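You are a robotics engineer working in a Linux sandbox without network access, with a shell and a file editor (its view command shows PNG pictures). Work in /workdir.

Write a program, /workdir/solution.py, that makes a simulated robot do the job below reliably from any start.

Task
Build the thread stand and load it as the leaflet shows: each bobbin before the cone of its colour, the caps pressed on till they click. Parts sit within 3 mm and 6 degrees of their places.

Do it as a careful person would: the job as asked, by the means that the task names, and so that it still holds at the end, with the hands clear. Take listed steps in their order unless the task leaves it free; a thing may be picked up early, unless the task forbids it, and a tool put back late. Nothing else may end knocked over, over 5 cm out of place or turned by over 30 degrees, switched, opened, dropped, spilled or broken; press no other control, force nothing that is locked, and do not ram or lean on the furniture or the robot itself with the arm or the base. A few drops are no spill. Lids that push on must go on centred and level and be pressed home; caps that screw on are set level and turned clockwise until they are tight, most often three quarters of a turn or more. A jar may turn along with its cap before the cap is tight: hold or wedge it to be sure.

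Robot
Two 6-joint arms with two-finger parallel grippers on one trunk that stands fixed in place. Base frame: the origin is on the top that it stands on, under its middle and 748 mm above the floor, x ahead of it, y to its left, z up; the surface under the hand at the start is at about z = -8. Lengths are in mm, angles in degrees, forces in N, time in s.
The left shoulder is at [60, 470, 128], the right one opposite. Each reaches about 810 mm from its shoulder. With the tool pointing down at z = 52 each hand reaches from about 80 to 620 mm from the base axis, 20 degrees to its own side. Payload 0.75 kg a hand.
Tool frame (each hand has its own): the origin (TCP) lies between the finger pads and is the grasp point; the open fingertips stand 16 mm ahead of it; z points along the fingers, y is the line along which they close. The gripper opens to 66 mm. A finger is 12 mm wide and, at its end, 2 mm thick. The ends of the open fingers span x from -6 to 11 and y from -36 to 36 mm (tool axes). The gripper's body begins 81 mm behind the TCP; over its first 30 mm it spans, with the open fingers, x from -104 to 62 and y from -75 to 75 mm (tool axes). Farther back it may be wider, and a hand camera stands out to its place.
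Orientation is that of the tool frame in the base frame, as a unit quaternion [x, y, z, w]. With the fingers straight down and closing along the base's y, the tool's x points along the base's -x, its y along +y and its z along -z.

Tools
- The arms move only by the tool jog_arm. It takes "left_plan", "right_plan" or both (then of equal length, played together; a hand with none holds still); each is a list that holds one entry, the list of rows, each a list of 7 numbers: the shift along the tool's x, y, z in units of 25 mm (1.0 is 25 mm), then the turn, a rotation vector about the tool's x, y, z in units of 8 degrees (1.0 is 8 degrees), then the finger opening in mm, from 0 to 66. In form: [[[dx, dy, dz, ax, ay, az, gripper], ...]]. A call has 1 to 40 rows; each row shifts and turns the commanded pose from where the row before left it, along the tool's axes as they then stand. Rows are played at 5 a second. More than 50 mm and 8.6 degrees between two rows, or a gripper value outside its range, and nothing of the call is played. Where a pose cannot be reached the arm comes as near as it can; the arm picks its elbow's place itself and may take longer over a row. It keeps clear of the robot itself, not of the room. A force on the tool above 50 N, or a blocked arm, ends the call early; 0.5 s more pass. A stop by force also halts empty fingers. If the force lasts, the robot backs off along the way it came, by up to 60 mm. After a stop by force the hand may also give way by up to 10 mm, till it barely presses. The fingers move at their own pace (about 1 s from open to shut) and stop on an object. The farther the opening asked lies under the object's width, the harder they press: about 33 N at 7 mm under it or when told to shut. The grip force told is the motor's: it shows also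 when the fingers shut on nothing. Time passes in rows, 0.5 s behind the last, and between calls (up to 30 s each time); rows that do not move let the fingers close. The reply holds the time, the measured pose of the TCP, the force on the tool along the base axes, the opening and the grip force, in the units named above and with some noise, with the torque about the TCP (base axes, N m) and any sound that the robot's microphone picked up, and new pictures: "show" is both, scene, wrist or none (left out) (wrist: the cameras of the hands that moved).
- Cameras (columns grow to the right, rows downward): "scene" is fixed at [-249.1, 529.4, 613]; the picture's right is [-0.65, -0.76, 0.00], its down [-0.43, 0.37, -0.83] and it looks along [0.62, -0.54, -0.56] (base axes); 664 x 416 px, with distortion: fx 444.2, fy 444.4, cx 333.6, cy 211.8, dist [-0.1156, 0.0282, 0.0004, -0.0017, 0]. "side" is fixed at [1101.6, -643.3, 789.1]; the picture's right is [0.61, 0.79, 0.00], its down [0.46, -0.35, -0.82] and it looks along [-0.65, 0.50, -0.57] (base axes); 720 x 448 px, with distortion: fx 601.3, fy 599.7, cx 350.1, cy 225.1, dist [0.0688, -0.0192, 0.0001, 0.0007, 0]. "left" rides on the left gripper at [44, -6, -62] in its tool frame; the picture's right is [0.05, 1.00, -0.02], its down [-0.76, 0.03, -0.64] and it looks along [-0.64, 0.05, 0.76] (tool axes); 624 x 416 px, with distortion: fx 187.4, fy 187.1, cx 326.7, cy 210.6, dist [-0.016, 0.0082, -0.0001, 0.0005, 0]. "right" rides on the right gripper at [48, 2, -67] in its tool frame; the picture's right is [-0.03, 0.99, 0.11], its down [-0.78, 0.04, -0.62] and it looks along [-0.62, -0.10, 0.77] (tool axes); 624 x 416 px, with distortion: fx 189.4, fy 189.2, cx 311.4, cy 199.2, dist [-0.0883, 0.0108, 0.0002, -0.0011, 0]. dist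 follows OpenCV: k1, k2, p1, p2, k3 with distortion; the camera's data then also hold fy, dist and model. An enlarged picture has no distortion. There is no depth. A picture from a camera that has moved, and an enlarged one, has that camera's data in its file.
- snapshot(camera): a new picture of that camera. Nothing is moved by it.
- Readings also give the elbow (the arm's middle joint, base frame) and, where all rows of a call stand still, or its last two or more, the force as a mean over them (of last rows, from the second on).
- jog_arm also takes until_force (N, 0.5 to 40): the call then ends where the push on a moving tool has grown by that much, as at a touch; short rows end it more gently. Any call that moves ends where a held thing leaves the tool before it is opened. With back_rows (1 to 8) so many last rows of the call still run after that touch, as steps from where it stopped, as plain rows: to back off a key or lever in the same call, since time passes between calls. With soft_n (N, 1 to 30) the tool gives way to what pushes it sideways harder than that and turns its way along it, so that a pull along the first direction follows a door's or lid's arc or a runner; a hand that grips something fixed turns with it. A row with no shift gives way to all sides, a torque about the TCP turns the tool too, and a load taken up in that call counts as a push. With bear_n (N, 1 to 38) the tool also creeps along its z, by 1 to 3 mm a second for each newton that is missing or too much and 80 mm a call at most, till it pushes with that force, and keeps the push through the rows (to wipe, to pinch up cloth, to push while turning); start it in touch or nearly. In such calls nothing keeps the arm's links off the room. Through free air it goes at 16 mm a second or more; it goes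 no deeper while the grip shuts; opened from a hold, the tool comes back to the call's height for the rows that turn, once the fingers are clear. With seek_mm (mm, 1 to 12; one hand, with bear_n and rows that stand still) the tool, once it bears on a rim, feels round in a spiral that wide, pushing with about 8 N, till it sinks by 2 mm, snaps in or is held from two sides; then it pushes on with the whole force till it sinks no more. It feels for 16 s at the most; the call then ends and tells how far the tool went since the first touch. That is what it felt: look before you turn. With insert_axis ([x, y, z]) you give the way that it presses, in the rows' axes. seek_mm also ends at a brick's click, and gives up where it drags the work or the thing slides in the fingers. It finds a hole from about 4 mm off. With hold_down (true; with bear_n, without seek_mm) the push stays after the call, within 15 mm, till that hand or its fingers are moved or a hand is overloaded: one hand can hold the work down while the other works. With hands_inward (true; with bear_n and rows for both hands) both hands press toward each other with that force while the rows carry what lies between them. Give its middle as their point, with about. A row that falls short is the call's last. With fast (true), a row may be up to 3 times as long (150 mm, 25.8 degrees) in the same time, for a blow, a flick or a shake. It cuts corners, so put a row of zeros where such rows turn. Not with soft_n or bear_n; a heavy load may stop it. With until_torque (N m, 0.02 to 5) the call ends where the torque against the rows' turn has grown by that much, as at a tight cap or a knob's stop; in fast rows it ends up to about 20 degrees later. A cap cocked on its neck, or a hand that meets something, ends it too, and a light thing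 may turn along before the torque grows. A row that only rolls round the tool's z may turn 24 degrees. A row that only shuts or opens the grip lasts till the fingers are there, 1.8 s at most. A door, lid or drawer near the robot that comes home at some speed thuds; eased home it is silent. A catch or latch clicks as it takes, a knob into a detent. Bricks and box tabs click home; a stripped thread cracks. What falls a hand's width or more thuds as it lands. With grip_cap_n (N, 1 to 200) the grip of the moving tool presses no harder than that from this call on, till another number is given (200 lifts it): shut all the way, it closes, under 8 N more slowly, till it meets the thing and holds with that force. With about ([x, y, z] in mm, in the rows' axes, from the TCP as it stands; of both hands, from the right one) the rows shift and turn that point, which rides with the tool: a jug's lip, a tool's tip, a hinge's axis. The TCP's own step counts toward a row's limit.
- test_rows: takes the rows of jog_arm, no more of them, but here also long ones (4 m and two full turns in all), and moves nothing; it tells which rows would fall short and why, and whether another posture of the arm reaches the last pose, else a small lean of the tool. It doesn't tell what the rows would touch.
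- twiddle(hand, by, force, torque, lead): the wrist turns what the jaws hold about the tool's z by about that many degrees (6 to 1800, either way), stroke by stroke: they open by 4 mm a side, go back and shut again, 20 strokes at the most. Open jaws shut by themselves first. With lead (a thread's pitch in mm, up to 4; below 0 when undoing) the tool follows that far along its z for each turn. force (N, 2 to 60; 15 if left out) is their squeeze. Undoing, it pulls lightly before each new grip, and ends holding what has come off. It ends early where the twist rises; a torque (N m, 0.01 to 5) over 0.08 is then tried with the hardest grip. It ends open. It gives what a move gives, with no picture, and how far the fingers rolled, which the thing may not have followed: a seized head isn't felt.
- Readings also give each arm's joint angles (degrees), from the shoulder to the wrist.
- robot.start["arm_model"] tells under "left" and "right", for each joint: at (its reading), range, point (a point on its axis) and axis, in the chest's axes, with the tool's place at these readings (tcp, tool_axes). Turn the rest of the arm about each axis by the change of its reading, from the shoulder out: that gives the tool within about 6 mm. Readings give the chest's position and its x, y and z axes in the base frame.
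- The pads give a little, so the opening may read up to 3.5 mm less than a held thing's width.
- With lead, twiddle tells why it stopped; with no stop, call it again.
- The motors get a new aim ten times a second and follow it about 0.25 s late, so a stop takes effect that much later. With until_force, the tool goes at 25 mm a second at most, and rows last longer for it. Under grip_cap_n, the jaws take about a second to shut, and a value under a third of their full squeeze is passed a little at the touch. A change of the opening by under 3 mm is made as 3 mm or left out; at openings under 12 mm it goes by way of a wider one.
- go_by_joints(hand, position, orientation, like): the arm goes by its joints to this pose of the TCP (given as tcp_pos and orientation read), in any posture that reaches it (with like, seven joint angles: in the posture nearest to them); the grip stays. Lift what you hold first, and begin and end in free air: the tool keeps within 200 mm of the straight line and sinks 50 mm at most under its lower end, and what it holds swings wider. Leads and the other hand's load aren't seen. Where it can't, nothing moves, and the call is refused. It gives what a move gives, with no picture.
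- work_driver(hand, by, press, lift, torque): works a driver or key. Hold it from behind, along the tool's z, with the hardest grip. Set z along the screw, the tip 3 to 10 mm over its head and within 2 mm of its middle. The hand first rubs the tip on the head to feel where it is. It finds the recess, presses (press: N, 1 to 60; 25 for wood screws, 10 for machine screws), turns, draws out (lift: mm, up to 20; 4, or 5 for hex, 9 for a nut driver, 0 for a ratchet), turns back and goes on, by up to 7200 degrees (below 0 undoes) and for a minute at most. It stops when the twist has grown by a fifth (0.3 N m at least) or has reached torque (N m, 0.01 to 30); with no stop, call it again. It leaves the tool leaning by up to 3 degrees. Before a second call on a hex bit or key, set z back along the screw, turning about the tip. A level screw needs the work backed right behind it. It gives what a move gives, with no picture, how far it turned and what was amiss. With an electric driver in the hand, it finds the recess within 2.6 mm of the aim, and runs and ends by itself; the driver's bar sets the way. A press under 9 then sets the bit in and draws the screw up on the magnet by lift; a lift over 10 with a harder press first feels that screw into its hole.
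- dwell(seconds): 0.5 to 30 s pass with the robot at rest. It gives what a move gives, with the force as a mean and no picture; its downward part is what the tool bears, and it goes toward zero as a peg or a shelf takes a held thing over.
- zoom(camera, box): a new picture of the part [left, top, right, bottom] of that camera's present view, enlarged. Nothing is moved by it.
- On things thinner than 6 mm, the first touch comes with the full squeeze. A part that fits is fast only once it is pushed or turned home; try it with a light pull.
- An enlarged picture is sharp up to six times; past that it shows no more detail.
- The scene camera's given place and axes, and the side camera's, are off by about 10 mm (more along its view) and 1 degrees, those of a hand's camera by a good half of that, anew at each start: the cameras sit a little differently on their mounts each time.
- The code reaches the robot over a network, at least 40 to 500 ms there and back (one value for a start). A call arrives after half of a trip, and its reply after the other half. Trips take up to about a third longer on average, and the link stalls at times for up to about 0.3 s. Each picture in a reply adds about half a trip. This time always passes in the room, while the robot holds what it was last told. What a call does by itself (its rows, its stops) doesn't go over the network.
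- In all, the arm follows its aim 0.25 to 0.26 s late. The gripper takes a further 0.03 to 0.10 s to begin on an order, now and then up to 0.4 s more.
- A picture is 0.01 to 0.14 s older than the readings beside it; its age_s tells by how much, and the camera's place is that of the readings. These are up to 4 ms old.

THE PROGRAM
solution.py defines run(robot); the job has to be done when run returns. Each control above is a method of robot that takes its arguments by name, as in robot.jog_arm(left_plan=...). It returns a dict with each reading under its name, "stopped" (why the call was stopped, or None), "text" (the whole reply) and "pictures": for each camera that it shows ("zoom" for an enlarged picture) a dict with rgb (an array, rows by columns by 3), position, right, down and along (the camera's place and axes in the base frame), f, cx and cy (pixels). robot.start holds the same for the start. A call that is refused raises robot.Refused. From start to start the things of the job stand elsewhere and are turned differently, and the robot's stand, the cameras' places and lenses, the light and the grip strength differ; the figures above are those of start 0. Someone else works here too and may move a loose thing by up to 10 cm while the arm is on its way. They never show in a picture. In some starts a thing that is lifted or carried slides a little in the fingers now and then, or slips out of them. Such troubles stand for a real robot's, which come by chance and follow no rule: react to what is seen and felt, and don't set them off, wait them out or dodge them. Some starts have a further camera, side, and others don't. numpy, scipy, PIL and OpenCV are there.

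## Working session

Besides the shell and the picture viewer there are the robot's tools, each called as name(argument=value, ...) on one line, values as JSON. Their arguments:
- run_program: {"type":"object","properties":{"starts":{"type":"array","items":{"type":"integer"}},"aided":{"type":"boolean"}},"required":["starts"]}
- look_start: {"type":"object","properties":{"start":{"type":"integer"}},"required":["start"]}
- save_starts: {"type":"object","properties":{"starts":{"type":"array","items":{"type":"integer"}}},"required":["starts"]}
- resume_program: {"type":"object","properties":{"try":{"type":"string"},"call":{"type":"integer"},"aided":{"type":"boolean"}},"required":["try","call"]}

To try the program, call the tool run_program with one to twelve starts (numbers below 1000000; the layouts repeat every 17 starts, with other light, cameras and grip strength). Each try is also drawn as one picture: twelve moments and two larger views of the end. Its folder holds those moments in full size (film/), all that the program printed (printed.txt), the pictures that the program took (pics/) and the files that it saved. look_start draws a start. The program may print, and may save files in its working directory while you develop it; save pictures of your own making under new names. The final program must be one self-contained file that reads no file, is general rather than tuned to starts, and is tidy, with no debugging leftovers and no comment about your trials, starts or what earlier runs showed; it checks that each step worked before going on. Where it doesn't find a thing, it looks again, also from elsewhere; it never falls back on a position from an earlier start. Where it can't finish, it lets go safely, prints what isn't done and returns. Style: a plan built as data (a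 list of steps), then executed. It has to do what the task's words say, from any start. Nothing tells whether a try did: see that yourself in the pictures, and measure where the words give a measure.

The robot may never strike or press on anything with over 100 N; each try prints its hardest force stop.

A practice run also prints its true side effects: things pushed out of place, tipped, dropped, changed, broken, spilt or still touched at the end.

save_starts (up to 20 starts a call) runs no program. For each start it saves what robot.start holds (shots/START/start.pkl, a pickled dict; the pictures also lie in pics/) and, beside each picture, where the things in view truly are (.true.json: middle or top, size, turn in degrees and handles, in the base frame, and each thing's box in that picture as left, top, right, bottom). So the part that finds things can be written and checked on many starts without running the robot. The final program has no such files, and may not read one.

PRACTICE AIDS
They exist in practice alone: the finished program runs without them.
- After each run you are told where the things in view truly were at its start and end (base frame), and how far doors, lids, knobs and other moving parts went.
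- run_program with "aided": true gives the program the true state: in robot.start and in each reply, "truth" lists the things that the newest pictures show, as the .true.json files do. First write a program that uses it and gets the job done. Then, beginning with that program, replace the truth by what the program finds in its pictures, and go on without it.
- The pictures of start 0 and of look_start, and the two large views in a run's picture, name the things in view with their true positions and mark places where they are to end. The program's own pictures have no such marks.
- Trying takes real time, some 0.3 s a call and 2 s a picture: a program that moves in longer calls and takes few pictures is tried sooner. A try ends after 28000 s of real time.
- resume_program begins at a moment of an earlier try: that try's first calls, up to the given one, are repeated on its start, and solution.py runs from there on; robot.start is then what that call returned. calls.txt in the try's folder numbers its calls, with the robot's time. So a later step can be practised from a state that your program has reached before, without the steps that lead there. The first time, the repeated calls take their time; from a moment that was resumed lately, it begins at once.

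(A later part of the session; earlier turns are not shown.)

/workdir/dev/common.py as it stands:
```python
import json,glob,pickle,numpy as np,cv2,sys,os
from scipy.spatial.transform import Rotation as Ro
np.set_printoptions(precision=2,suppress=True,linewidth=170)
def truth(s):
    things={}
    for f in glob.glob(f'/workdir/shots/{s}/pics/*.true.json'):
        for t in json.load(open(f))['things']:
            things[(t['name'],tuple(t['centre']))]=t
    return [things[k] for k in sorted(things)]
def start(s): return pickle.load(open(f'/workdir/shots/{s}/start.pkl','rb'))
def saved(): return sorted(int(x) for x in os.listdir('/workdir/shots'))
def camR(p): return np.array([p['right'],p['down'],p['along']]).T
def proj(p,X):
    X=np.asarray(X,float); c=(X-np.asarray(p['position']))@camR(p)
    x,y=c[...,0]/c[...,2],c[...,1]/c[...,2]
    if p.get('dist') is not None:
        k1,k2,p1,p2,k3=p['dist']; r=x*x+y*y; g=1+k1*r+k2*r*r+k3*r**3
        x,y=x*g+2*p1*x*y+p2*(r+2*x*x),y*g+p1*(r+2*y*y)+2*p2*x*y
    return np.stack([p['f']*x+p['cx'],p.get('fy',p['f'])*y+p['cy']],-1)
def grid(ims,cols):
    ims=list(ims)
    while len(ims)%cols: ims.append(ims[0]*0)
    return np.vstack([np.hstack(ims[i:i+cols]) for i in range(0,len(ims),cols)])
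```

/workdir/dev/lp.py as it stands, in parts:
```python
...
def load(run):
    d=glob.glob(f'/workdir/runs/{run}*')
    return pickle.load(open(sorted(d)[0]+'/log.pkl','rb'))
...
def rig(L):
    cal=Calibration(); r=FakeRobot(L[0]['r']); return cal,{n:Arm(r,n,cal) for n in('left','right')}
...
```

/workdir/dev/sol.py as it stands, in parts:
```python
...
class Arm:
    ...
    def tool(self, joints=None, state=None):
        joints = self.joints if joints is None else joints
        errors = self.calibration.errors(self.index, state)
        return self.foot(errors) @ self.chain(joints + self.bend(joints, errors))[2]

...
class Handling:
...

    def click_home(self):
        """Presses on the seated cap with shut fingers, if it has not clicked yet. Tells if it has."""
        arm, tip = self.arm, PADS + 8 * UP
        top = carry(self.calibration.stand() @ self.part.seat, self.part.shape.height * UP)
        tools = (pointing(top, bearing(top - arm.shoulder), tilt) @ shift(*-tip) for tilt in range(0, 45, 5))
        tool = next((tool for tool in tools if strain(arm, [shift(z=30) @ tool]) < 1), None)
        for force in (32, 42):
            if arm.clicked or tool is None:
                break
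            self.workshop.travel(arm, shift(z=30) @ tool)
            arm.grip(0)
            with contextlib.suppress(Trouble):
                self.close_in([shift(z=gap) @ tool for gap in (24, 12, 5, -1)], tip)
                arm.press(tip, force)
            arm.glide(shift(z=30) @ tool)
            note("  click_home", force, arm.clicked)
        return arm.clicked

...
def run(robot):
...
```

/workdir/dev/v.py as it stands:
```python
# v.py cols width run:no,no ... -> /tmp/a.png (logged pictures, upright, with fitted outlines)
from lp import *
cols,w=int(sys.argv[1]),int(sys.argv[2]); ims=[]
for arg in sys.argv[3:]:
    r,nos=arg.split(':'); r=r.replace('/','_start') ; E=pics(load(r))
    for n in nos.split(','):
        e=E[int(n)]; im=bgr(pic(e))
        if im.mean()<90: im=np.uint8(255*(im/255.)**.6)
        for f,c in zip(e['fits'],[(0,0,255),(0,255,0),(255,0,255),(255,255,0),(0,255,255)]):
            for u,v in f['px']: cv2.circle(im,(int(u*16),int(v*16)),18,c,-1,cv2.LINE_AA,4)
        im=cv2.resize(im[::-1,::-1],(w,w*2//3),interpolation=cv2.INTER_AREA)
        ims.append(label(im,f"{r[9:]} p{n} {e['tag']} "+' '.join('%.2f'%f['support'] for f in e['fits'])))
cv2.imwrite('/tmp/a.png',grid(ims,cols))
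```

run_program(starts=[119,120,121,122,123,126,131,134], aided=true)

```text
start 119: the program ran to its end; ended at 2237 s after 797 calls; force stops 0; side effects: none; picture: runs/015_start119/film.png
truly, at the start (base frame, mm): thread stand base middle [318.0, -11.0, 40.0], turned -85.0 degrees; spool pin middle [274.0, 351.0, 50.0], turned -146.0 degrees; red thread cone middle [414.0, -211.0, 29.0], turned -85.0 degrees; red bobbin middle [262.0, -237.0, 3.0], turned -89.0 degrees; spool pin middle [403.0, 360.0, 50.0], turned -78.0 degrees; yellow thread cone middle [337.0, -218.0, 29.0], turned -85.0 degrees; yellow bobbin middle [287.0, -331.0, 3.0], turned -159.0 degrees; spool pin middle [313.0, 197.0, 47.0], turned 168.0 degrees; green thread cone middle [561.0, -265.0, 24.0], turned -138.0 degrees; green bobbin middle [212.0, -229.0, 3.0], turned -146.0 degrees; spool pin middle [376.0, 203.0, 47.0], turned -118.0 degrees; blue thread cone middle [427.0, -265.0, 29.0], turned -179.0 degrees; blue bobbin middle [417.0, -317.0, 3.0], turned 43.0 degrees; mast rod middle [334.0, 322.0, 48.0], turned -160.0 degrees; thread guide bar middle [198.0, -22.0, 4.0], turned -85.0 degrees; spool cap middle [160.0, 242.0, 7.0], turned 16.0 degrees
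truly, at the end (base frame, mm): thread stand base middle [319.0, -10.0, 40.0], turned -85.0 degrees; spool pin middle [274.0, 351.0, 50.0], turned -146.0 degrees; red thread cone middle [414.0, -210.0, 29.0], turned -85.0 degrees; red bobbin middle [265.0, 87.0, 24.0], turned -77.0 degrees; spool pin middle [403.0, 360.0, 50.0], turned -78.0 degrees; yellow thread cone middle [337.0, -218.0, 29.0], turned -85.0 degrees; yellow bobbin middle [272.0, 20.0, 24.0], turned -130.0 degrees; spool pin middle [313.0, 197.0, 47.0], turned 168.0 degrees; green thread cone middle [561.0, -265.0, 24.0], turned -138.0 degrees; green bobbin middle [269.0, -35.0, 24.0], turned -172.0 degrees; spool pin middle [376.0, 203.0, 47.0], turned -118.0 degrees; blue thread cone middle [427.0, -265.0, 29.0], turned -179.0 degrees; blue bobbin middle [284.0, -115.0, 24.0], turned 73.0 degrees; mast rod middle [334.0, 323.0, 48.0], turned -160.0 degrees; thread guide bar middle [198.0, -22.0, 4.0], turned -85.0 degrees; spool cap middle [160.0, 242.0, 7.0], turned 16.0 degrees
Trying again, the green bobbin at station 3: the hand cannot put it there
Trying again, the green bobbin at station 3: it is not found
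Trying again, the green bobbin at station 3: it is not found
Trying again, the green bobbin at station 3: it is not found
Trying again, the green bobbin at station 3: it is not found
Trying again, the green bobbin at station 3: it is not found
Trying again, the green bobbin at station 3: it is not found
Trying again, the green bobbin at station 3: it is not found
Trying again, the green bobbin at station 3: it is not found
Giving up: the green bobbin at station 3 keeps failing
Not done: the green bobbin at station 3; the grey pin at station 4; the grey pin at station 3; the grey pin at station 2; the grey pin at station 1; the red cone at station 1; the yellow cone at station 2; the green cone at station 3; the blue cone at station 4; the grey cap at station 4; the grey cap at station 3; the grey cap at station 2; the grey cap at station 1; the steel mast; the teal bar

start 120: the program ran to its end; ended at 2567 s after 1004 calls; force stops 0; side effects: none; picture: runs/015_start120/film.png
truly, at the start (base frame, mm): thread stand base middle [334.0, 4.0, 47.0], turned -84.0 degrees; spool pin middle [396.0, 380.0, 57.0], turned -102.0 degrees; red thread cone middle [431.0, -203.0, 36.0], turned 10.0 degrees; red bobbin middle [290.0, -400.0, 4.0], turned 60.0 degrees; spool pin middle [270.0, 351.0, 52.0], turned 154.0 degrees; yellow thread cone middle [357.0, -205.0, 36.0], turned -84.0 degrees; yellow bobbin middle [306.0, -342.0, 10.0], turned -148.0 degrees; spool pin middle [325.0, 215.0, 54.0], turned -80.0 degrees; green thread cone middle [396.0, -306.0, 36.0], turned 176.0 degrees; green bobbin middle [450.0, -252.0, 10.0], turned 109.0 degrees; spool pin middle [389.0, 222.0, 54.0], turned -143.0 degrees; blue thread cone middle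 [235.0, -321.0, 36.0], turned 111.0 degrees; blue bobbin middle [282.0, -286.0, 10.0], turned -70.0 degrees; mast rod middle [344.0, 342.0, 55.0], turned -39.0 degrees; thread guide bar middle [212.0, -9.0, 11.0], turned -84.0 degrees; spool cap middle [261.0, 216.0, 13.0], turned 55.0 degrees
truly, at the end (base frame, mm): thread stand base middle [334.0, 4.0, 47.0], turned -84.0 degrees; spool pin middle [351.0, 73.0, 42.0], turned 140.0 degrees; red thread cone middle [329.0, 107.0, 62.0], turned -54.0 degrees; red bobbin middle [278.0, 102.0, 31.0], turned 89.0 degrees; spool pin middle [329.0, 107.0, 60.0], turned 134.0 degrees; yellow thread cone middle [352.0, 75.0, 43.0], turned -29.0 degrees; yellow bobbin middle [286.0, 34.0, 31.0], turned -154.0 degrees; spool pin middle [344.0, -29.0, 60.0], turned -109.0 degrees; green thread cone middle [343.0, -29.0, 62.0], turned -160.0 degrees; green bobbin middle [294.0, -34.0, 31.0], turned 86.0 degrees; spool pin middle [352.0, -97.0, 60.0], turned -146.0 degrees; blue thread cone middle [352.0, -98.0, 62.0], turned 130.0 degrees; blue bobbin middle [301.0, -102.0, 31.0], turned -48.0 degrees; mast rod middle [344.0, 342.0, 55.0], turned -39.0 degrees; thread guide bar middle [212.0, -9.0, 11.0], turned -84.0 degrees; spool cap middle [352.0, -97.0, 104.0], turned 134.0 degrees
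Trying again, the grey cap at station 2: it does not sit on its seat
Trying again, the grey cap at station 2: it does not sit on its seat
Trying again, the grey cap at station 2: it is not found
Trying again, the grey cap at station 1: it is not found
Trying again, the grey cap at station 1: no hand can bring it
Trying again, the grey cap at station 1: no hand can bring it
Trying again, the grey cap at station 2: no hand can bring it
Trying again, the grey cap at station 2: no hand can bring it
Trying again, the grey cap at station 2: no hand can bring it
Trying again, the grey cap at station 1: no hand can bring it
Trying again, the grey cap at station 1: no hand can bring it
Trying again, the grey cap at station 1: no hand can bring it
Trying again, the grey cap at station 2: no hand can bring it
Trying again, the grey cap at station 2: no hand can bring it
Trying again, the grey cap at station 2: no hand can bring it
Trying again, the grey cap at station 1: no hand can bring it
Trying again, the grey cap at station 1: no hand can bring it
Trying again, the grey cap at station 1: no hand can bring it
Giving up: the grey cap at station 2 keeps failing
Not done: the grey cap at station 2; the grey cap at station 1; the steel mast; the teal bar

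start 121: the simulator could not run this start; take another

start 122: the program did not end by itself; ended at 163 s after 54 calls; force stops 0; side effects: none; picture: runs/015_start122/film.png
truly, at the start (base frame, mm): thread stand base middle [373.0, -4.0, 46.0], turned -89.0 degrees; spool pin middle [217.0, 334.0, 51.0], turned 123.0 degrees; red thread cone middle [452.0, -207.0, 36.0], turned -89.0 degrees; red bobbin middle [363.0, -338.0, 10.0], turned -173.0 degrees; spool pin middle [526.0, 281.0, 9.0], turned 90.0 degrees; yellow thread cone middle [375.0, -209.0, 36.0], turned -89.0 degrees; yellow bobbin middle [313.0, -394.0, 4.0], turned 163.0 degrees; spool pin middle [383.0, 201.0, 53.0], turned 17.0 degrees; green thread cone middle [320.0, -247.0, 36.0], turned 49.0 degrees; green bobbin middle [559.0, -266.0, 4.0], turned 33.0 degrees; spool pin middle [445.0, 202.0, 53.0], turned 179.0 degrees; blue thread cone middle [421.0, -333.0, 36.0], turned -109.0 degrees; blue bobbin middle [488.0, -389.0, 4.0], turned -8.0 degrees; mast rod middle [412.0, 323.0, 54.0], turned -173.0 degrees; thread guide bar middle [253.0, -6.0, 11.0], turned -89.0 degrees; spool cap middle [264.0, 321.0, 13.0], turned 161.0 degrees
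truly, at the end (base frame, mm): thread stand base middle [373.0, -4.0, 46.0], turned -89.0 degrees; spool pin middle [217.0, 334.0, 51.0], turned 123.0 degrees; red thread cone middle [452.0, -207.0, 36.0], turned -89.0 degrees; red bobbin middle [363.0, -338.0, 10.0], turned -173.0 degrees; spool pin middle [526.0, 281.0, 9.0], turned 90.0 degrees; yellow thread cone middle [375.0, -209.0, 36.0], turned -89.0 degrees; yellow bobbin middle [313.0, -394.0, 4.0], turned 163.0 degrees; spool pin middle [383.0, 201.0, 53.0], turned 17.0 degrees; green thread cone middle [320.0, -247.0, 36.0], turned 49.0 degrees; green bobbin middle [559.0, -266.0, 4.0], turned 33.0 degrees; spool pin middle [445.0, 202.0, 53.0], turned 179.0 degrees; blue thread cone middle [421.0, -333.0, 36.0], turned -109.0 degrees; blue bobbin middle [488.0, -389.0, 4.0], turned -8.0 degrees; mast rod middle [412.0, 323.0, 54.0], turned -173.0 degrees; thread guide bar middle [253.0, -6.0, 11.0], turned -89.0 degrees; spool cap middle [264.0, 321.0, 13.0], turned 161.0 degrees

start 123: the program ran to its end; ended at 1336 s after 565 calls; force stops 0; side effects: none; picture: runs/015_start123/film.png
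truly, at the start (base frame, mm): thread stand base middle [306.0, -21.0, 42.0], turned -88.0 degrees; spool pin middle [324.0, 440.0, 4.0], turned 177.0 degrees; red thread cone middle [383.0, -246.0, 31.0], turned -76.0 degrees; red bobbin middle [202.0, -312.0, 4.0], turned 90.0 degrees; spool pin middle [256.0, 301.0, 47.0], turned 123.0 degrees; yellow thread cone middle [311.0, -232.0, 31.0], turned -88.0 degrees; yellow bobbin middle [196.0, -188.0, 4.0], turned 20.0 degrees; spool pin middle [314.0, 191.0, 49.0], turned -47.0 degrees; green thread cone middle [361.0, -334.0, 31.0], turned 36.0 degrees; green bobbin middle [353.0, -375.0, 4.0], turned 143.0 degrees; spool pin middle [378.0, 193.0, 49.0], turned -154.0 degrees; blue thread cone middle [277.0, -281.0, 31.0], turned 5.0 degrees; blue bobbin middle [301.0, -346.0, 4.0], turned 178.0 degrees; mast rod middle [343.0, 317.0, 50.0], turned 171.0 degrees; thread guide bar middle [183.0, -24.0, 6.0], turned -88.0 degrees; spool cap middle [214.0, 386.0, 2.0], turned 63.0 degrees
truly, at the end (base frame, mm): thread stand base middle [306.0, -21.0, 42.0], turned -88.0 degrees; spool pin middle [309.0, 82.0, 55.0], turned 169.0 degrees; red thread cone middle [309.0, 82.0, 57.0], turned -39.0 degrees; red bobbin middle [258.0, 82.0, 26.0], turned 141.0 degrees; spool pin middle [311.0, 14.0, 55.0], turned 101.0 degrees; yellow thread cone middle [311.0, 13.0, 57.0], turned -75.0 degrees; yellow bobbin middle [260.0, 13.0, 26.0], turned 22.0 degrees; spool pin middle [312.0, -54.0, 55.0], turned -58.0 degrees; green thread cone middle [312.0, -53.0, 57.0], turned 74.0 degrees; green bobbin middle [262.0, -56.0, 26.0], turned 125.0 degrees; spool pin middle [314.0, -123.0, 55.0], turned 172.0 degrees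; blue thread cone middle [314.0, -123.0, 57.0], turned 18.0 degrees; blue bobbin middle [263.0, -125.0, 26.0], turned -158.0 degrees; mast rod middle [357.0, -19.0, 116.0], turned 127.0 degrees; thread guide bar middle [357.0, -20.0, 157.0], turned -88.0 degrees; spool cap middle [309.0, 82.0, 99.0], turned 29.0 degrees
The stand is built and loaded.

start 126: the simulator could not run this start; take another

start 131: the simulator could not run this start; take another

start 134: the program ran to its end; ended at 9076 s after 3132 calls; force stops 0; side effects: none; picture: runs/015_start134/film.png
truly, at the start (base frame, mm): thread stand base middle [373.0, 96.0, 47.0], turned -87.0 degrees; spool pin middle [208.0, 416.0, 52.0], turned -82.0 degrees; red thread cone middle [460.0, -106.0, 37.0], turned -87.0 degrees; red bobbin middle [465.0, -165.0, 11.0], turned 26.0 degrees; spool pin middle [466.0, 485.0, 46.0], turned -92.0 degrees; yellow thread cone middle [383.0, -111.0, 37.0], turned -87.0 degrees; yellow bobbin middle [293.0, -99.0, 11.0], turned -37.0 degrees; spool pin middle [375.0, 304.0, 54.0], turned 6.0 degrees; green thread cone middle [382.0, -179.0, 37.0], turned 61.0 degrees; green bobbin middle [368.0, -244.0, 11.0], turned 42.0 degrees; spool pin middle [437.0, 307.0, 54.0], turned -136.0 degrees; blue thread cone middle [294.0, -242.0, 37.0], turned 141.0 degrees; blue bobbin middle [405.0, -289.0, 5.0], turned 100.0 degrees; mast rod middle [400.0, 427.0, 55.0], turned 90.0 degrees; thread guide bar middle [252.0, 89.0, 12.0], turned -87.0 degrees; spool cap middle [322.0, 484.0, 8.0], turned 33.0 degrees
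truly, at the end (base frame, mm): thread stand base middle [373.0, 96.0, 47.0], turned -87.0 degrees; spool pin middle [373.0, 197.0, 60.0], turned -103.0 degrees; red thread cone middle [373.0, 196.0, 62.0], turned -144.0 degrees; red bobbin middle [323.0, 195.0, 32.0], turned -22.0 degrees; yellow thread cone middle [377.0, 131.0, 62.0], turned -37.0 degrees; yellow bobbin middle [327.0, 128.0, 32.0], turned -46.0 degrees; spool pin middle [377.0, 131.0, 60.0], turned -1.0 degrees; green thread cone middle [303.0, 104.0, 42.0], turned 31.0 degrees; green bobbin middle [330.0, 60.0, 32.0], turned 88.0 degrees; spool pin middle [306.0, 103.0, 42.0], turned -123.0 degrees; blue thread cone middle [383.0, -4.0, 62.0], turned 154.0 degrees; blue bobbin middle [334.0, -6.0, 32.0], turned 89.0 degrees; mast rod middle [400.0, 427.0, 55.0], turned 90.0 degrees; thread guide bar middle [252.0, 90.0, 12.0], turned -87.0 degrees; spool cap middle [376.0, 64.0, 35.0], turned 38.0 degrees; spool cap middle [405.0, 23.0, 35.0], turned 109.0 degrees
Trying again, the yellow bobbin at station 2: it is not where it was seen
Trying again, the grey cap at station 3: it does not sit on its seat
Trying again, the grey cap at station 3: it does not sit on its seat
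Trying again, the grey cap at station 3: it does not sit on its seat
Trying again, the grey cap at station 2: it is not found
Trying again, the grey cap at station 2: it is not found
Trying again, the grey cap at station 2: it is not found
Trying again, the grey cap at station 1: it is not found
Trying again, the grey cap at station 1: it is not found
Trying again, the grey cap at station 1: it is not found
Trying again, the grey cap at station 3: it is not found
Trying again, the grey cap at station 3: it is not found
Trying again, the grey cap at station 3: it is not found
Trying again, the grey cap at station 2: it is not found
Trying again, the grey cap at station 2: it is not found
Trying again, the grey cap at station 2: it is not found
Trying again, the grey cap at station 1: it is not found
Trying again, the grey cap at station 1: it is not found
Trying again, the grey cap at station 1: it is not found
Trying again, the grey cap at station 3: it is not found
Trying again, the grey cap at station 3: it is not found
Trying again, the grey cap at station 3: it is not found
Trying again, the grey cap at station 2: it is not found
Trying again, the grey cap at station 2: it is not found
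Trying again, the grey cap at station 2: it is not found
Trying again, the grey cap at station 1: it is not found
Trying again, the grey cap at station 1: it is not found
Trying again, the grey cap at station 1: it is not found
Giving up: the grey cap at station 3 keeps failing
Not done: the grey cap at station 3; the grey cap at station 2; the grey cap at station 1; the steel mast; the teal bar
```

```bash
cd /workdir; ls runs/015_start122 runs/015_start121; cat runs/015_start122/o.txt runs/015_start122/printed.txt | tail; du -sh runs/015*; df -h /workdir | tail -1; free -m; sed -n 1,75p runs/015_start119/o.txt | grep -v "  off\|found" | cut -c1-170
```

```text
runs/015_start121:
o.txt
pics
printed.txt
solution.py

runs/015_start122:
calls.txt
film
film.png
o.txt
pics
printed.txt
solution.py
[47 p20] found grey pin 0.91 0.91 [-150.6 340.4 -21.2] 1.00
[47 p20] found blue cone 0.90 0.90 [43.2 -331.0 -21.1] 1.00
[47 p20] found grey pin 0.90 0.90 [12.3 205.6 -19.0] 1.00
[47 p20] found grey pin 0.89 0.89 [74.8 206.3 -19.0] 1.00
[47 p20] found yellow bobbin 0.85 0.85 [-66.3 -390.5 -26.7] 1.00
[47 p20] found grey cap 0.84 0.84 [-107.0 390.8 -26.8] 1.00
[47 p20] found grey cap 0.79 0.79 [-68.8 198.4 -21.0] 1.00
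[50 p21] found grey cap 0.73 0.73 [-104.5 327.4 -20.4] 1.00
[52 p22] found steel mast 0.72 0.83 [43.5 328.0 -19.5] 1.00
[54 p23] refuted pin 0.69 0.76 ['steel', 'grey'] [-149.5 339.4 -23.3] 1.00
237M	runs/015_start119
258M	runs/015_start120
12M	runs/015_start121
16M	runs/015_start122
100M	runs/015_start123
9.5M	runs/015_start126
9.4M	runs/015_start131
873M	runs/015_start134
/dev/vda        252G  4.1G   78G   6% /
               total        used        free      shared  buff/cache   available
Mem:            3984         331        3404          13         481        3653
Swap:              0           0           0
[14 p5] calibrated left 6 [321.4 -10.4 18.3 5.5] [0.1 0.8 -0.4 0.6 0.2 -0.3]
[27 p11] calibrated right 6 [319.4 -9.0 16.2 5.4] [-0.4 1.0 0.6 2.5 -1.3 -1.1]
[29 p12] leaflet 0.98 0.98 170 [-7.3 1.5 0.0 -0.2 1.2 -0.1]
[29 p12] leaflet ['red', 'yellow', 'green', 'blue']
[59 p25] pick red bobbin right 0.23 0.94 [-0.9 -1.3 2.4] tilt 15.00 True
[62 p25]   at [-0.2 0.2 -0.4]
[67 p27]   load 0.89 106 [-0.2 0.1 0.4 0.0 0.7 0.0]
[67 p27]   target 0.81 43 [-0.1 -0.1 -0.2] stand True [-1.2 -0.9 0.0]
[72 p27]   peck [-0.7 -0.2 2.0] [-0.3 0.8 -0.4] [-1.3 -4.4 13.9]
[76 p29]   load 0.88 106 [0.1 -0.6 -0.3 -0.1 0.2 -0.0]
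[76 p29]   target 0.89 45 [-0.2 0.2 -0.5] stand True [0.5 -0.2 -0.0]
[81 p29]   peck [-0.1 -1.3 -0.8] [1.2 1.0 -0.6] [-1.0 -4.2 7.8]
[85 p31]   load 0.88 108 [-0.8 0.7 -0.0 0.9 4.6 -0.0]
[85 p31]   target 0.87 47 [-0.1 -0.1 -0.1] stand True [-0.4 0.1 -0.1]
[90 p31]   peck [-0.3 0.3 2.7] [0.1 1.4 -1.0] [-1.8 -7.9 14.1]
[94 p33]   load 0.86 107 [-0.2 -0.3 0.2 0.5 2.4 -0.1]
[94 p33]   target 0.93 47 [-0.2 0.3 -0.6] stand True [0.4 0.2 -0.1]
[99 p33]   peck [-1.0 0.6 2.8] [2.1 4.3 0.6] [0.7 0.4 10.8]
[103 p35]   load 0.84 107 [0.0 0.3 0.4 0.4 0.6 -0.0]
[103 p35]   target 0.85 48 [-0.1 0.1 -0.2] stand True [-0.4 -0.1 0.0]
[108 p35]   peck [-0.3 -0.6 1.8] [1.3 0.4 -10.5] [0.4 -2.1 1.6]
[110 p36]   load 0.81 107 [-0.7 -0.2 -0.1 -0.0 -1.4 0.0]
[110 p36]   miss [-0.1 -0.2 1.5] 1.33
[111 p36]    press 3 [-0.3 2.0 8.0] [-0.1 0.0 -0.0 -0.1 -0.1 0.1]
[112 p36]   home [-0.0 -0.2 1.5] False
[115 p37]   sits red bobbin None 0.92 [-0.0 0.3 1.2 0.0 0.0 -0.0]
[117 p38] pick yellow bobbin right 0.00 0.93 [-1.0 -0.3 3.0] tilt 5.00 True
[120 p38]   at [-0.2 0.1 -0.5]
[125 p40]   load 0.90 100 [0.1 -0.1 0.6 -0.1 1.5 -0.0]
[125 p40]   target 0.89 41 [-0.0 0.3 0.2] stand True [0.1 0.5 0.1]
[130 p40]   peck [0.1 1.4 3.6] [0.5 0.0 -9.3] [0.7 1.0 1.7]
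[132 p41]   load 0.91 103 [-0.5 0.4 0.4 0.2 0.2 0.0]
[132 p41]   miss [0.0 -0.5 1.7] 0.32
[133 p41]    press 3 [1.3 1.6 9.5] [0.0 -0.0 0.1 -0.0 -0.1 0.1]
[134 p41]   home [-0.1 -0.4 1.7] False
```

```bash
cd /workdir && cat > dev/s.py <<'E'
# s.py run... : one line per run: pecks per part, troubles
import sys,re,glob
for a in sys.argv[1:]:
  for f in sorted(glob.glob('/workdir/runs/'+a.replace('/','_start')+'*/o.txt')):
    o=f.split('/')[3][4:]+':'
    for l in open(f):
        m=re.match(r'\[(\d+) p(-?\d+)\] +(\S+) ?(.*)',l)
        if not m: continue
        c,p,k,r=m.groups(); w=r.split()
        if k=='pick': o+=f' {w[1][:2]}'+(f'(t{float(w[-2]):.0f})' if float(w[-2])>45 else '')
        elif k=='target': o+='.'
        elif k=='peck': o=o[:-1]+'|'
        elif k=='relay': o+='>'
        elif k=='press': o+='p'
        elif k=='click_home': o+='K'+w[1][0]
        elif k=='sits' and w[2]!='None': o+='?'
        elif k=='TROUBLE': o+=f'<{c} p{p} {" ".join(w[2:])[:28]}>'
        elif k=='search': o+=f' S{w[0]}'
        elif k=='end': o+=f' [{c} calls {r}]'
    print(o[:700])
E
python3 dev/s.py 015; grep -n "green bobbin" runs/015_start119/o.txt | head -5; awk '/pick green bobbin/{f=1} f{print} /TROUBLE/{if(f)exit}' runs/015_start119/o.txt | cut -c1-150; dmesg 2>/dev/null | grep -i "killed process" | tail -5
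```

```text
start119: bo|||||p bo|p bo|<153 p45 the hand cannot put it there> S2 S16 S16 S16 S16 S16 S16 bo|p S16 S16 S16 S16 S16 S16 S16 S16 S16 S16 S16 S16 [797 calls cpu 282 t 2237]
start120: bo|p bo|p bo|p bo|p pi|p pi|p pi|p pi|p co|||||p co||||||p co|p co||p ca||||p ca|p ca|||||||p??<605 p145 it does not sit on its seat> S2 S16 S16 ca|ppp??<730 p197 it does not sit on its seat> S2 S16 S16 S16 S16 S16 S16 [1004 calls cpu 351 t 2567]
start121: bo
start122:
start123: bo|p bo|p bo|p bo|p pi|p pi||p pi|p pi(t65)||p co|p co||p co|p co|p ca|||||p ca|||pp ca||p ca|p ma|p ba|p [565 calls cpu 143 t 1336]
start126:
start131:
start134: bo||....||p bo<120 p42 it is not where it was seen> S2 bo|p bo|.|.||||p bo|p pi||p pi|p pi|p pi|p co|p co|p co||||||p co||p ca||ppppKT ca|pp??<596 p149 it does not sit on its seat> S2 S16 S16 ca|ppp??<725 p201 it does not sit on its seat> S2 S16 S16 ca|ppp??<853 p253 it does not sit on its seat> S2 S16 S16 S16 S16 S16 S16 S16 S16 S16 S16 S16 S16 S16 S16 S16 S16 S16 S16 S16 S16 S16 S16 S16 S16 S16 S16 S16 S16 S16 S16 S16 S16 S16 S16 S16 S16 S16 S16 S16 S16 S16 S16 S16 S16 S16 S16 S16 S16 S16 S16 [3132 calls cpu 759 t 9076]
17:[47 p20] found green bobbin 0.83 0.83 [-126.2 -206.1 -21.4] 1.00
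77:[139 p43] pick green bobbin right 0.00 0.94 [-1.3 -1.5 2.4] tilt 5.00 True
87:[153 p45] TROUBLE green bobbin the hand cannot put it there
88:[154 p45] search 2 ['green bobbin']
89:[160 p48] search 16 ['green bobbin']
[139 p43] pick green bobbin right 0.00 0.94 [-1.3 -1.5 2.4] tilt 5.00 True
[140 p43]       off [-0.9 -1.1 0.1]
[141 p43]       off [0.2 0.4 1.1]
[142 p43]   at [0.5 -0.5 0.6]
[147 p45]   load 0.90 103 [0.6 -0.1 2.3 -0.1 0.8 -0.0]
[147 p45]   target 0.90 41 [0.0 0.3 0.1] stand True [0.6 0.6 0.0]
[148 p45]       off [-0.8 0.1 -1.0]
[149 p45]       off [-1.0 0.0 -1.0]
[150 p45]       off [-1.0 -0.6 -1.8]
[152 p45]   peck [-0.7 0.2 2.0] [0.5 0.5 0.1] [-4.9 -8.8 17.2]
[153 p45] TROUBLE green bobbin the hand cannot put it there
```

```bash
cd /workdir && for s in 120 123 134; do echo == $s; grep -E " pick | peck |miss " runs/015_start$s/o.txt | awk '{ if($3=="pick") printf "\n%s %s %s t%s:", $2,$4,$5,$(NF-1); else if($3=="peck") printf " %s%s %s %s>%s %s %s", $2,$4,$5,$6,$7,$8,$9; else printf " M%s %s %s", $4,$5,$6 }' | awk 'length>90'; done
```

```text
== 120
p61] red cone t35.00: p63][0.7 0.9 2.6]>[0.0 -1.2 -9.9] M[-1.1 1.5 13.2] p66][-0.6 0.5 2.9]>[-1.2 -0.8 -11.3] M[0.4 2.1 16.5] p69][-0.3 0.2 -0.2]>[-0.3 0.8 -8.9] M[-0.2 1.8 14.9] p72][-0.1 1.2 4.0]>[-0.5 -0.3 -9.5] M[0.5 1.7 14.1] p75][-0.5 -0.4 0.0]>[1.5 -0.4 -11.6] M[-1.8 0.4 1.1]
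p78] yellow cone t15.00: p80][-0.0 -0.3 3.2]>[-0.6 1.3 -8.6] M[0.8 1.5 14.0] p83][0.0 0.2 2.3]>[-0.4 -0.4 -11.7] M[0.3 0.8 13.3] p86][-0.4 -0.1 0.7]>[0.0 0.8 -8.5] M[0.9 1.2 12.5] p89][-0.0 -0.3 0.9]>[0.0 -0.4 -9.8] M[1.5 0.8 13.9] p92][1.4 -0.3 3.8]>[-0.0 -0.2 -8.5] M[-1.0 1.0 9.8] p95][0.5 0.6 0.5]>[-0.1 -0.8 -11.9] M[1.8 -1.4 -0.2]
p103] blue cone t15.00: p105][0.1 0.5 4.2]>[0.3 0.8 -4.8] p107][-0.7 -0.2 1.8]>[-0.1 0.3 -9.5] M[1.1 0.4 0.3]
p110] grey cap t35.00: p112][-0.3 -0.1 3.5]>[1.5 -2.8 -0.1] p114][-0.5 -0.6 3.6]>[1.1 0.1 -3.9] p116][0.6 -0.3 2.6]>[-0.2 0.0 -3.0] p118][0.7 -0.3 2.6]>[-0.8 -0.2 -9.2] M[0.6 -0.6 1.8]
p126] grey cap t5.00: p128][-0.2 0.3 2.3]>[0.7 -1.1 -0.5] p130][-0.6 -0.1 4.5]>[0.7 -1.9 -0.5] p132][0.1 -0.8 2.6]>[0.6 -1.2 -0.4] p134][-0.3 -0.3 3.9]>[1.9 -0.9 0.9] p136][-0.2 -0.2 2.0]>[0.7 0.3 -5.0] p138][-0.0 0.3 3.6]>[0.6 -2.5 0.5] p140][-0.6 0.7 1.5]>[-0.1 -0.1 -5.3] M[-0.4 1.5 4.1]
== 123
p47] grey pin t15.00: p49][1.1 0.5 3.6]>[2.1 -2.6 -0.6] p51][-0.5 0.3 2.1]>[0.4 -0.3 -8.7] M[0.5 -0.1 0.4]
p59] grey pin t65.00: p61][-1.0 1.6 1.8]>[1.5 0.5 -1.7] p63][0.6 -1.6 2.9]>[1.9 0.3 -8.0] M[1.6 0.7 -0.4]
p71] yellow cone t15.00: p73][0.0 -0.3 1.4]>[-0.1 0.3 -8.0] M[-0.4 0.6 9.6] p76][0.7 -0.0 2.8]>[0.1 -1.0 -10.5] M[-0.7 1.1 7.2]
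p89] grey cap t35.00: p91][0.5 -0.3 2.1]>[1.6 -3.5 0.5] p93][-0.2 -0.9 5.2]>[1.1 -3.5 -0.8] p95][-0.1 0.5 1.3]>[1.7 -3.5 -0.2] p97][-0.1 -0.3 3.5]>[0.1 -2.3 -1.2] p99][1.0 -0.1 2.6]>[0.8 0.6 -11.2] M[-0.5 0.2 1.6]
p102] grey cap t15.00: p104][-0.1 0.2 3.2]>[0.8 -1.1 -0.9] p106][-0.5 0.6 1.6]>[1.2 -4.0 -0.5] p108][0.8 0.1 3.8]>[-0.1 -0.3 -6.9] M[-0.4 0.5 2.0]
p111] grey cap t5.00: p113][0.0 -0.1 3.2]>[0.8 -1.3 -1.0] p115][-0.4 0.1 1.0]>[-0.4 0.2 -10.0] M[-0.1 -0.9 1.9]
== 134
p23] red bobbin t45.00: p25][-0.2 0.9 1.3]>[1.1 2.7 -2.0] p27][0.6 1.2 4.3]>[0.4 1.5 -1.3] p37][-0.8 -0.9 0.3]>[0.3 3.5 -0.4] p39][0.1 -0.2 3.6]>[-0.0 0.7 -9.3] M[0.2 -0.6 1.0]
p51] green bobbin t15.00: p53][-0.6 0.7 1.7]>[1.5 4.6 -0.0] p57][-0.8 -0.7 1.8]>[1.1 2.3 -4.8] p61][-0.8 0.3 1.0]>[1.3 1.3 -0.7] p63][0.5 0.3 3.3]>[1.5 2.4 0.5] p65][0.9 0.5 1.8]>[1.0 2.0 0.7] p67][1.0 0.2 4.3]>[0.8 -0.1 -9.4] M[-1.4 4.0 1.9]
p75] grey pin t15.00: p77][0.2 0.7 3.2]>[3.1 -4.2 -1.8] p79][-0.2 -0.1 2.2]>[0.1 -0.1 -8.0] M[0.0 -0.0 0.2]
p107] green cone t25.00: p109][0.8 -0.5 0.5]>[-0.1 1.2 -12.0] M[0.8 1.2 15.0] p112][0.7 0.2 4.4]>[0.5 -0.2 -11.8] M[-0.3 0.8 13.0] p115][0.0 1.0 3.3]>[-0.6 -0.0 -9.4] M[0.7 1.2 16.5] p118][0.6 -0.3 5.6]>[0.5 -0.1 -8.6] M[0.7 1.4 14.8] p121][0.2 0.3 4.3]>[0.5 0.4 -7.1] M[-1.3 0.9 11.8] p124][-0.6 -0.4 -0.7]>[0.7 1.0 -5.7] M[2.0 -1.3 0.6]
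p127] blue cone t15.00: p129][-0.2 0.1 3.0]>[-0.0 0.2 -10.1] M[0.6 1.6 12.4] p132][-0.3 -0.0 1.8]>[0.3 1.3 -9.8] M[0.0 -0.2 -0.2]
p135] grey cap t15.00: p137][0.9 -0.5 3.0]>[1.7 -2.1 -0.7] p139][-0.1 0.3 -2.7]>[0.5 -0.1 -8.1] M[-0.3 0.8 2.0]
```

```bash
cd /workdir && awk '/p140\]/{f=1} f{print} /TROUBLE/{if(f)exit}' runs/015_start120/o.txt | grep -v "  off"| cut -c1-150; echo;  awk '/p139\]/{f=1} f{print} /TROUBLE/{if(f)exit}' runs/015_start134/o.txt | grep -v "  off"| cut -c1-150; cd dev; python3 v.py 3 520 015/120:140,141,142 015/134:144,145,146
```

```text
[587 p140]   load 0.83 89 [0.3 -0.3 0.1 0.1 0.1 0.0]
[587 p140]   target 0.94 18 [0.5 -0.8 0.5] stand True [-0.1 -0.3 -0.0]
[592 p140]   peck [-0.6 0.7 1.5] [-0.1 -0.1 -5.3] [3.1 -5.5 0.6]
[594 p141]   load 0.81 89 [-0.3 0.1 -0.1 0.1 -0.1 0.0]
[594 p141]   miss [-0.4 1.5 4.1] 0.32
[595 p141]    !! ['heard: snap']
[595 p141]    press 18 [0.6 -0.3 15.0] [0.0 -0.2 0.4 -0.1 0.0 0.0]
[596 p141]   home [-1.3 2.6 1.5] True
[599 p142]   sits grey cap None 0.20 [-0.6 5.4 -3.8 -0.1 -0.1 -0.0]
[601 p143] find stand 0.93 [-0.1 -0.3 0.0 -0.2 -0.2 -0.0]
[603 p144]   sits grey cap -25 0.26 [-5.3 -2.4 3.1 0.1 0.0 -0.0]
[605 p145]   sits grey cap 25 0.15 [-2.4 1.2 -0.5 0.0 -0.0 0.0]
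[605 p145] TROUBLE grey cap it does not sit on its seat

[542 p139]   load 0.92 88 [0.2 0.2 0.3 -0.0 -0.0 -0.0]
[542 p139]   target 0.98 19 [0.5 -0.3 0.3] stand True [0.1 0.1 0.1]
[547 p139]   peck [-0.1 0.3 -2.7] [0.5 -0.1 -8.1] [3.2 -6.0 1.0]
[549 p140]   load 0.90 88 [-0.2 -0.1 0.1 0.0 -0.0 0.0]
[549 p140]   miss [-0.3 0.8 2.0] 0.98
[550 p140]    press 18 [0.5 -0.5 17.8] [0.0 -0.1 0.7 0.2 0.1 -0.1]
[552 p140]    press 30 [1.8 -2.5 28.1] [-0.1 0.1 1.6 0.3 0.1 -0.2]
[554 p140]    press 38 [3.3 -6.1 33.9] [-0.1 0.2 1.4 0.2 0.3 -0.2]
[555 p140]   home [-3.6 2.5 -2.6] False
[558 p141]   sits grey cap None 0.92 [-0.4 0.4 1.7 0.1 -0.0 0.0]
[564 p141]    !! ['heard: snap']
[564 p141]    press 32 [4.2 -5.3 33.1] [0.2 -0.6 1.2 -0.2 0.1 0.1]
[566 p141]   click_home 32 True
[568 p142] pick grey cap left 0.00 0.79 [0.3 0.4 1.0] tilt 5.00 True
[571 p142]   at [0.5 -0.1 -1.5]
[576 p144]   load 0.93 90 [0.3 0.6 -0.5 -0.0 0.8 0.0]
[576 p144]   target 0.96 18 [0.9 -0.3 0.3] stand True [-0.6 0.2 0.0]
[581 p144]   peck [0.1 -0.5 4.5] [-0.0 0.0 -6.9] [2.5 -3.1 1.1]
[583 p145]   load 0.91 89 [-0.1 -0.5 -0.0 0.1 0.5 -0.0]
[583 p145]   miss [-0.3 -0.3 2.0] 0.26
[584 p145]    press 18 [2.7 -3.0 17.9] [0.1 -0.8 0.2 -0.2 -0.1 0.2]
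[586 p145]    !! ['heard: snap']
[586 p145]    press 30 [1.0 -1.8 26.5] [0.1 -0.9 0.8 0.1 -0.2 -0.0]
[587 p145]   home [-1.4 2.8 -0.2] True
[590 p146]   sits grey cap None 0.15 [5.1 3.6 3.8 -0.0 0.0 0.0]
[592 p147] find stand 0.93 [-0.7 -0.5 0.2 -0.1 -0.1 0.0]
[594 p148]   sits grey cap -25 0.25 [-8.5 -3.8 2.1 -0.3 -0.2 -0.0]
[596 p149]   sits grey cap 25 0.15 [-6.1 -4.8 -2.9 0.0 0.0 -0.0]
[596 p149] TROUBLE grey cap it does not sit on its seat
```

View /tmp/a.png

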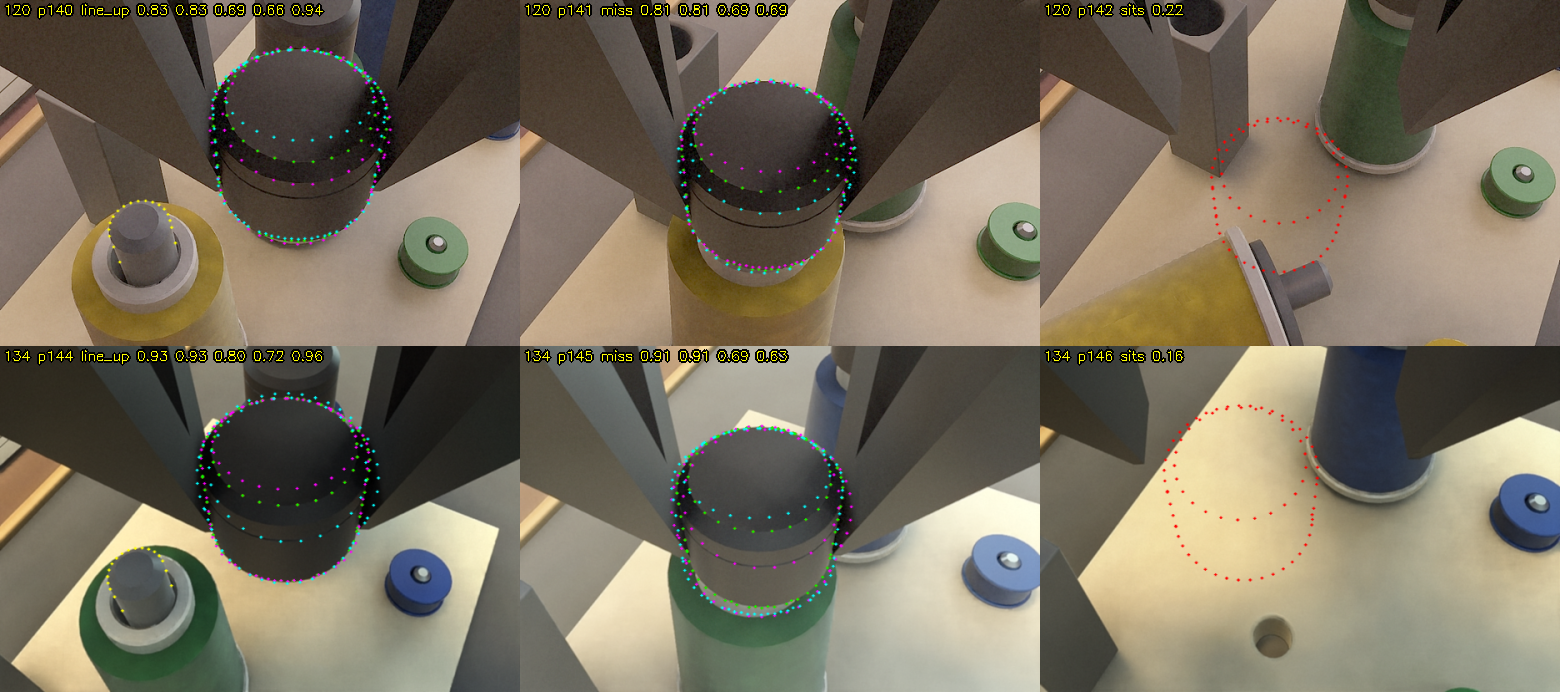

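```bash
cd /workdir/dev && cat > mv.py <<'E'
# mv.py run a b : moves between calls a..b
from lp import *
def show(run,a,b):
    L=load(run.replace('/','_start')); cal,A=rig(L); st=None
    for e in L:
        if e['kind']=='pic': cal.state=e['state']
        if e['kind']=='move' and a<=e['call']<=b:
            arm=A[e['hand']]; T=arm.tool(e['joints']); G=arm.tool(e['aim'])
            print(e['call'],e['tags'][-3:],'tcp',T[:3,3].round(1),'aim-',(G[:3,3]-T[:3,3]).round(1),'q',(e['aim']-e['joints']).round(1),'F',e['force'],'w',e['opening'],round(e['order']),e['rows'])
for k in range(1,len(sys.argv),3): show(sys.argv[k],int(sys.argv[k+1]),int(sys.argv[k+2]))
E
python3 mv.py 015/120 591 598 015/134 581 589 | sed 's/  */ /g'; sed -n 586,590p ../runs/015_start134/calls.txt | cut -c1-300
```

```text
591 ['close_in', 'steer', 'drive'] tcp [345.9 35.4 127.9] aim- [-1. -0. 16.4] q [ 0.1 -1.9 0.1 -0.5 -0.1 0. ] F [ 4.2 -6. 0.4] w 23.5 0 4
592 ['enter', 'steer', 'drive'] tcp [346.3 34.7 121.1] aim- [-0.8 -0.1 11.5] q [ 0.1 -1.6 0.6 -0.5 -0.6 0. ] F [ 3.1 -5.5 0.6] w 23.5 0 11
593 ['enter', 'steer', 'drive'] tcp [346.6 34.6 117.9] aim- [-1. -0. 9.3] q [ 0.1 -1.5 0.8 -0.5 -0.8 0.1] F [ 2.5 -3.2 0.6] w 23.5 0 5
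595 ['seat', 'press', 'drive'] tcp [345.9 35.9 114.8] aim- [ -4.8 4.6 -13.6] q [-0. 0.6 1.5 -0.4 -0. -0.1] F [ 0.6 -0.3 15. ] w 23.5 0 10
596 ['seat', 'press', 'drive'] tcp [345.7 35.7 115.3] aim- [-0.1 -1.1 11.9] q [ 0. -1.4 0.1 -0.3 -0.3 -0.1] F [-1.7 2.1 -2.4] w 23.5 0 7
597 ['seat', 'let_go', 'grip'] tcp [346.1 35.7 115.3] aim- [-0.5 -1.1 11.9] q [-0. -1.4 0.2 -0.3 -0.4 -0.2] F [-0.5 0.8 -2. ] w 36.5 36 3
598 ['glide', 'follow', 'drive'] tcp [345.1 37.5 142.5] aim- [-1.4 -0.3 19.9] q [ 0. -2.3 0.1 -0.4 -0.3 -0.2] F [ 0.6 -0.3 -2.4] w 36.5 36 8
581 ['enter', 'steer', 'drive'] tcp [382.7 61.7 119.7] aim- [ 0.2 1. 10.7] q [ 0.1 -1.9 1.2 -0.1 -1.2 0.4] F [ 2.5 -3.1 1.1] w 23.5 0 11
582 ['enter', 'steer', 'drive'] tcp [382.8 61.6 116.1] aim- [0.2 1. 9.1] q [ 0.1 -1.6 1.1 -0.1 -1.1 0.4] F [ 1.9 -3.6 3.2] w 23.5 0 5
584 ['seat', 'press', 'drive'] tcp [381.9 62.7 115.6] aim- [ -3.9 6.5 -16.7] q [ 0.1 0.5 2.3 -0.1 -0.8 0.2] F [ 2.7 -3. 17.9] w 23.5 0 10
585 ['seat', 'press', 'drive'] tcp [382.6 62.2 116. ] aim- [0.4 0.4 9.1] q [ 0.1 -1.5 0.9 -0.2 -1. 0.2] F [ 0.5 -0.8 2.3] w 23.5 0 7
586 ['seat', 'press', 'drive'] tcp [381.3 65. 113.3] aim- [ -7.2 9.1 -31.5] q [ 0.1 2. 2.6 -0.3 -0.3 0.4] F [ 1. -1.8 26.5] w 23.1 0 14
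587 ['seat', 'press', 'drive'] tcp [381.7 64.5 113.8] aim- [ 1.2 -1.9 11.4] q [ 0.1 -1.4 0.4 -0.4 -1. 0.5] F [-1.6 1.9 -0.9] w 23.1 0 8
588 ['seat', 'let_go', 'grip'] tcp [381.7 64.4 113.8] aim- [ 1.2 -1.8 11.4] q [ 0.1 -1.5 0.4 -0.4 -1.1 0.5] F [-1.9 2.5 -1.2] w 36.0 36 3
589 ['glide', 'follow', 'drive'] tcp [381. 65.9 144. ] aim- [ 0.8 0.8 21.5] q [ 0.3 -2.7 0.6 -0.5 -1. 0.5] F [ 1.8 -2.6 -2. ] w 36.0 36 9
586 1473.1 s jog_arm
587 1475.6 s jog_arm
588 1477.4 s jog_arm
589 1480.2 s jog_arm
590 1480.6 s zoom
```

```bash
cd /workdir && for s in 120 123 134; do echo == $s; awk '/pick grey cap/{f=1} /pick steel/{f=0} f' runs/015_start$s/o.txt | grep -E "home|press|snap|sits grey cap None" | cut -c1-80 | sed 's/  */ /g' | head -22; done; cd dev; python3 v.py 3 520 015/120:143,145 015/134:147
```

```text
== 120
[497 p119] !! ['heard: snap']
[497 p119] press 18 [1.9 -5.0 22.4] [0.1 0.5 -0.0 -0.5 1.3 0.7]
[498 p119] home [0.2 1.6 -7.0] True
[501 p120] sits grey cap None 0.90 [0.1 0.4 1.1 0.0 -0.3 0.0]
[517 p123] !! ['heard: snap']
[519 p124] press 18 [3.0 -5.0 25.7] [0.3 0.3 0.3 -0.4 0.2 0.7]
[520 p124] home [-0.6 3.9 -2.8] True
[523 p125] sits grey cap None 0.92 [-0.5 0.1 1.3 0.2 -0.1 0.0]
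[595 p141] !! ['heard: snap']
[595 p141] press 18 [0.6 -0.3 15.0] [0.0 -0.2 0.4 -0.1 0.0 0.0]
[596 p141] home [-1.3 2.6 1.5] True
[599 p142] sits grey cap None 0.20 [-0.6 5.4 -3.8 -0.1 -0.1 -0.0]
[716 p193] press 18 [-0.3 0.5 -0.2] [0.2 1.0 1.5 0.0 0.3 -0.1]
[718 p193] press 30 [-1.2 2.1 6.0] [0.2 1.8 2.1 -0.0 0.1 -0.0]
[720 p193] press 38 [-0.3 0.6 16.1] [0.1 1.8 2.4 -0.0 0.3 -0.0]
[721 p193] home [-2.3 3.9 -9.2] False
[724 p194] sits grey cap None 0.18 [-4.1 -1.7 3.6 -0.0 -0.0 -0.0]
== 123
[416 p100] !! ['heard: snap']
[416 p100] press 18 [3.2 -7.1 24.1] [0.3 -0.2 -0.1 -0.3 0.9 0.3]
[417 p100] home [-0.7 1.7 0.2] True
[420 p101] sits grey cap None 0.92 [-0.7 0.4 0.8 -0.0 -0.2 -0.0]
[456 p109] press 18 [3.5 -7.6 16.8] [0.0 -0.7 0.6 -0.0 0.2 0.1]
[458 p109] !! ['heard: snap']
[458 p109] press 30 [2.4 -5.3 25.0] [-0.0 -0.8 1.0 0.2 0.2 0.2]
[459 p109] home [-2.0 4.4 1.7] True
[462 p110] sits grey cap None 0.94 [-0.3 0.6 1.3 0.1 0.1 -0.0]
[489 p116] !! ['heard: snap']
[489 p116] press 18 [1.9 -3.3 24.8] [-0.2 -0.1 0.5 0.2 -0.4 -0.4]
[490 p116] home [-0.3 -0.2 0.8] True
[493 p117] sits grey cap None 0.91 [0.2 -0.6 1.2 0.2 0.1 -0.0]
[511 p121] !! ['heard: snap']
[511 p121] press 18 [0.1 -1.3 27.1] [0.1 -0.3 0.5 0.2 -0.6 0.3]
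[512 p121] home [0.1 -0.4 1.0] True
[515 p122] sits grey cap None 0.87 [-0.1 -0.4 1.4 0.1 -0.0 0.0]
== 134
[550 p140] press 18 [0.5 -0.5 17.8] [0.0 -0.1 0.7 0.2 0.1 -0.1]
[552 p140] press 30 [1.8 -2.5 28.1] [-0.1 0.1 1.6 0.3 0.1 -0.2]
[554 p140] press 38 [3.3 -6.1 33.9] [-0.1 0.2 1.4 0.2 0.3 -0.2]
[555 p140] home [-3.6 2.5 -2.6] False
[558 p141] sits grey cap None 0.92 [-0.4 0.4 1.7 0.1 -0.0 0.0]
[564 p141] !! ['heard: snap']
[564 p141] press 32 [4.2 -5.3 33.1] [0.2 -0.6 1.2 -0.2 0.1 0.1]
[566 p141] click_home 32 True
[584 p145] press 18 [2.7 -3.0 17.9] [0.1 -0.8 0.2 -0.2 -0.1 0.2]
[586 p145] !! ['heard: snap']
[586 p145] press 30 [1.0 -1.8 26.5] [0.1 -0.9 0.8 0.1 -0.2 -0.0]
[587 p145] home [-1.4 2.8 -0.2] True
[590 p146] sits grey cap None 0.15 [5.1 3.6 3.8 -0.0 0.0 0.0]
[711 p197] press 18 [0.6 -0.5 1.8] [0.5 1.7 1.5 -0.1 0.0 1.0]
[713 p197] press 30 [0.2 0.6 1.1] [0.6 3.2 1.9 0.1 0.2 0.9]
[715 p197] press 38 [-0.9 0.8 0.0] [0.7 4.0 3.0 0.1 -0.1 0.8]
[716 p197] home [-0.8 3.9 -15.3] False
[719 p198] sits grey cap None 0.32 [1.8 -3.1 5.1 0.1 -0.3 0.0]
[839 p249] press 18 [-0.7 -0.4 0.5] [0.4 2.0 1.6 -0.0 -0.1 0.5]
[841 p249] press 30 [-0.8 -0.6 1.6] [0.4 3.3 2.5 -0.2 -0.2 0.4]
[843 p249] press 38 [-1.6 1.9 0.8] [0.4 4.5 3.1 -0.1 -0.1 0.5]
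[844 p249] home [-3.1 2.2 -17.0] False
```

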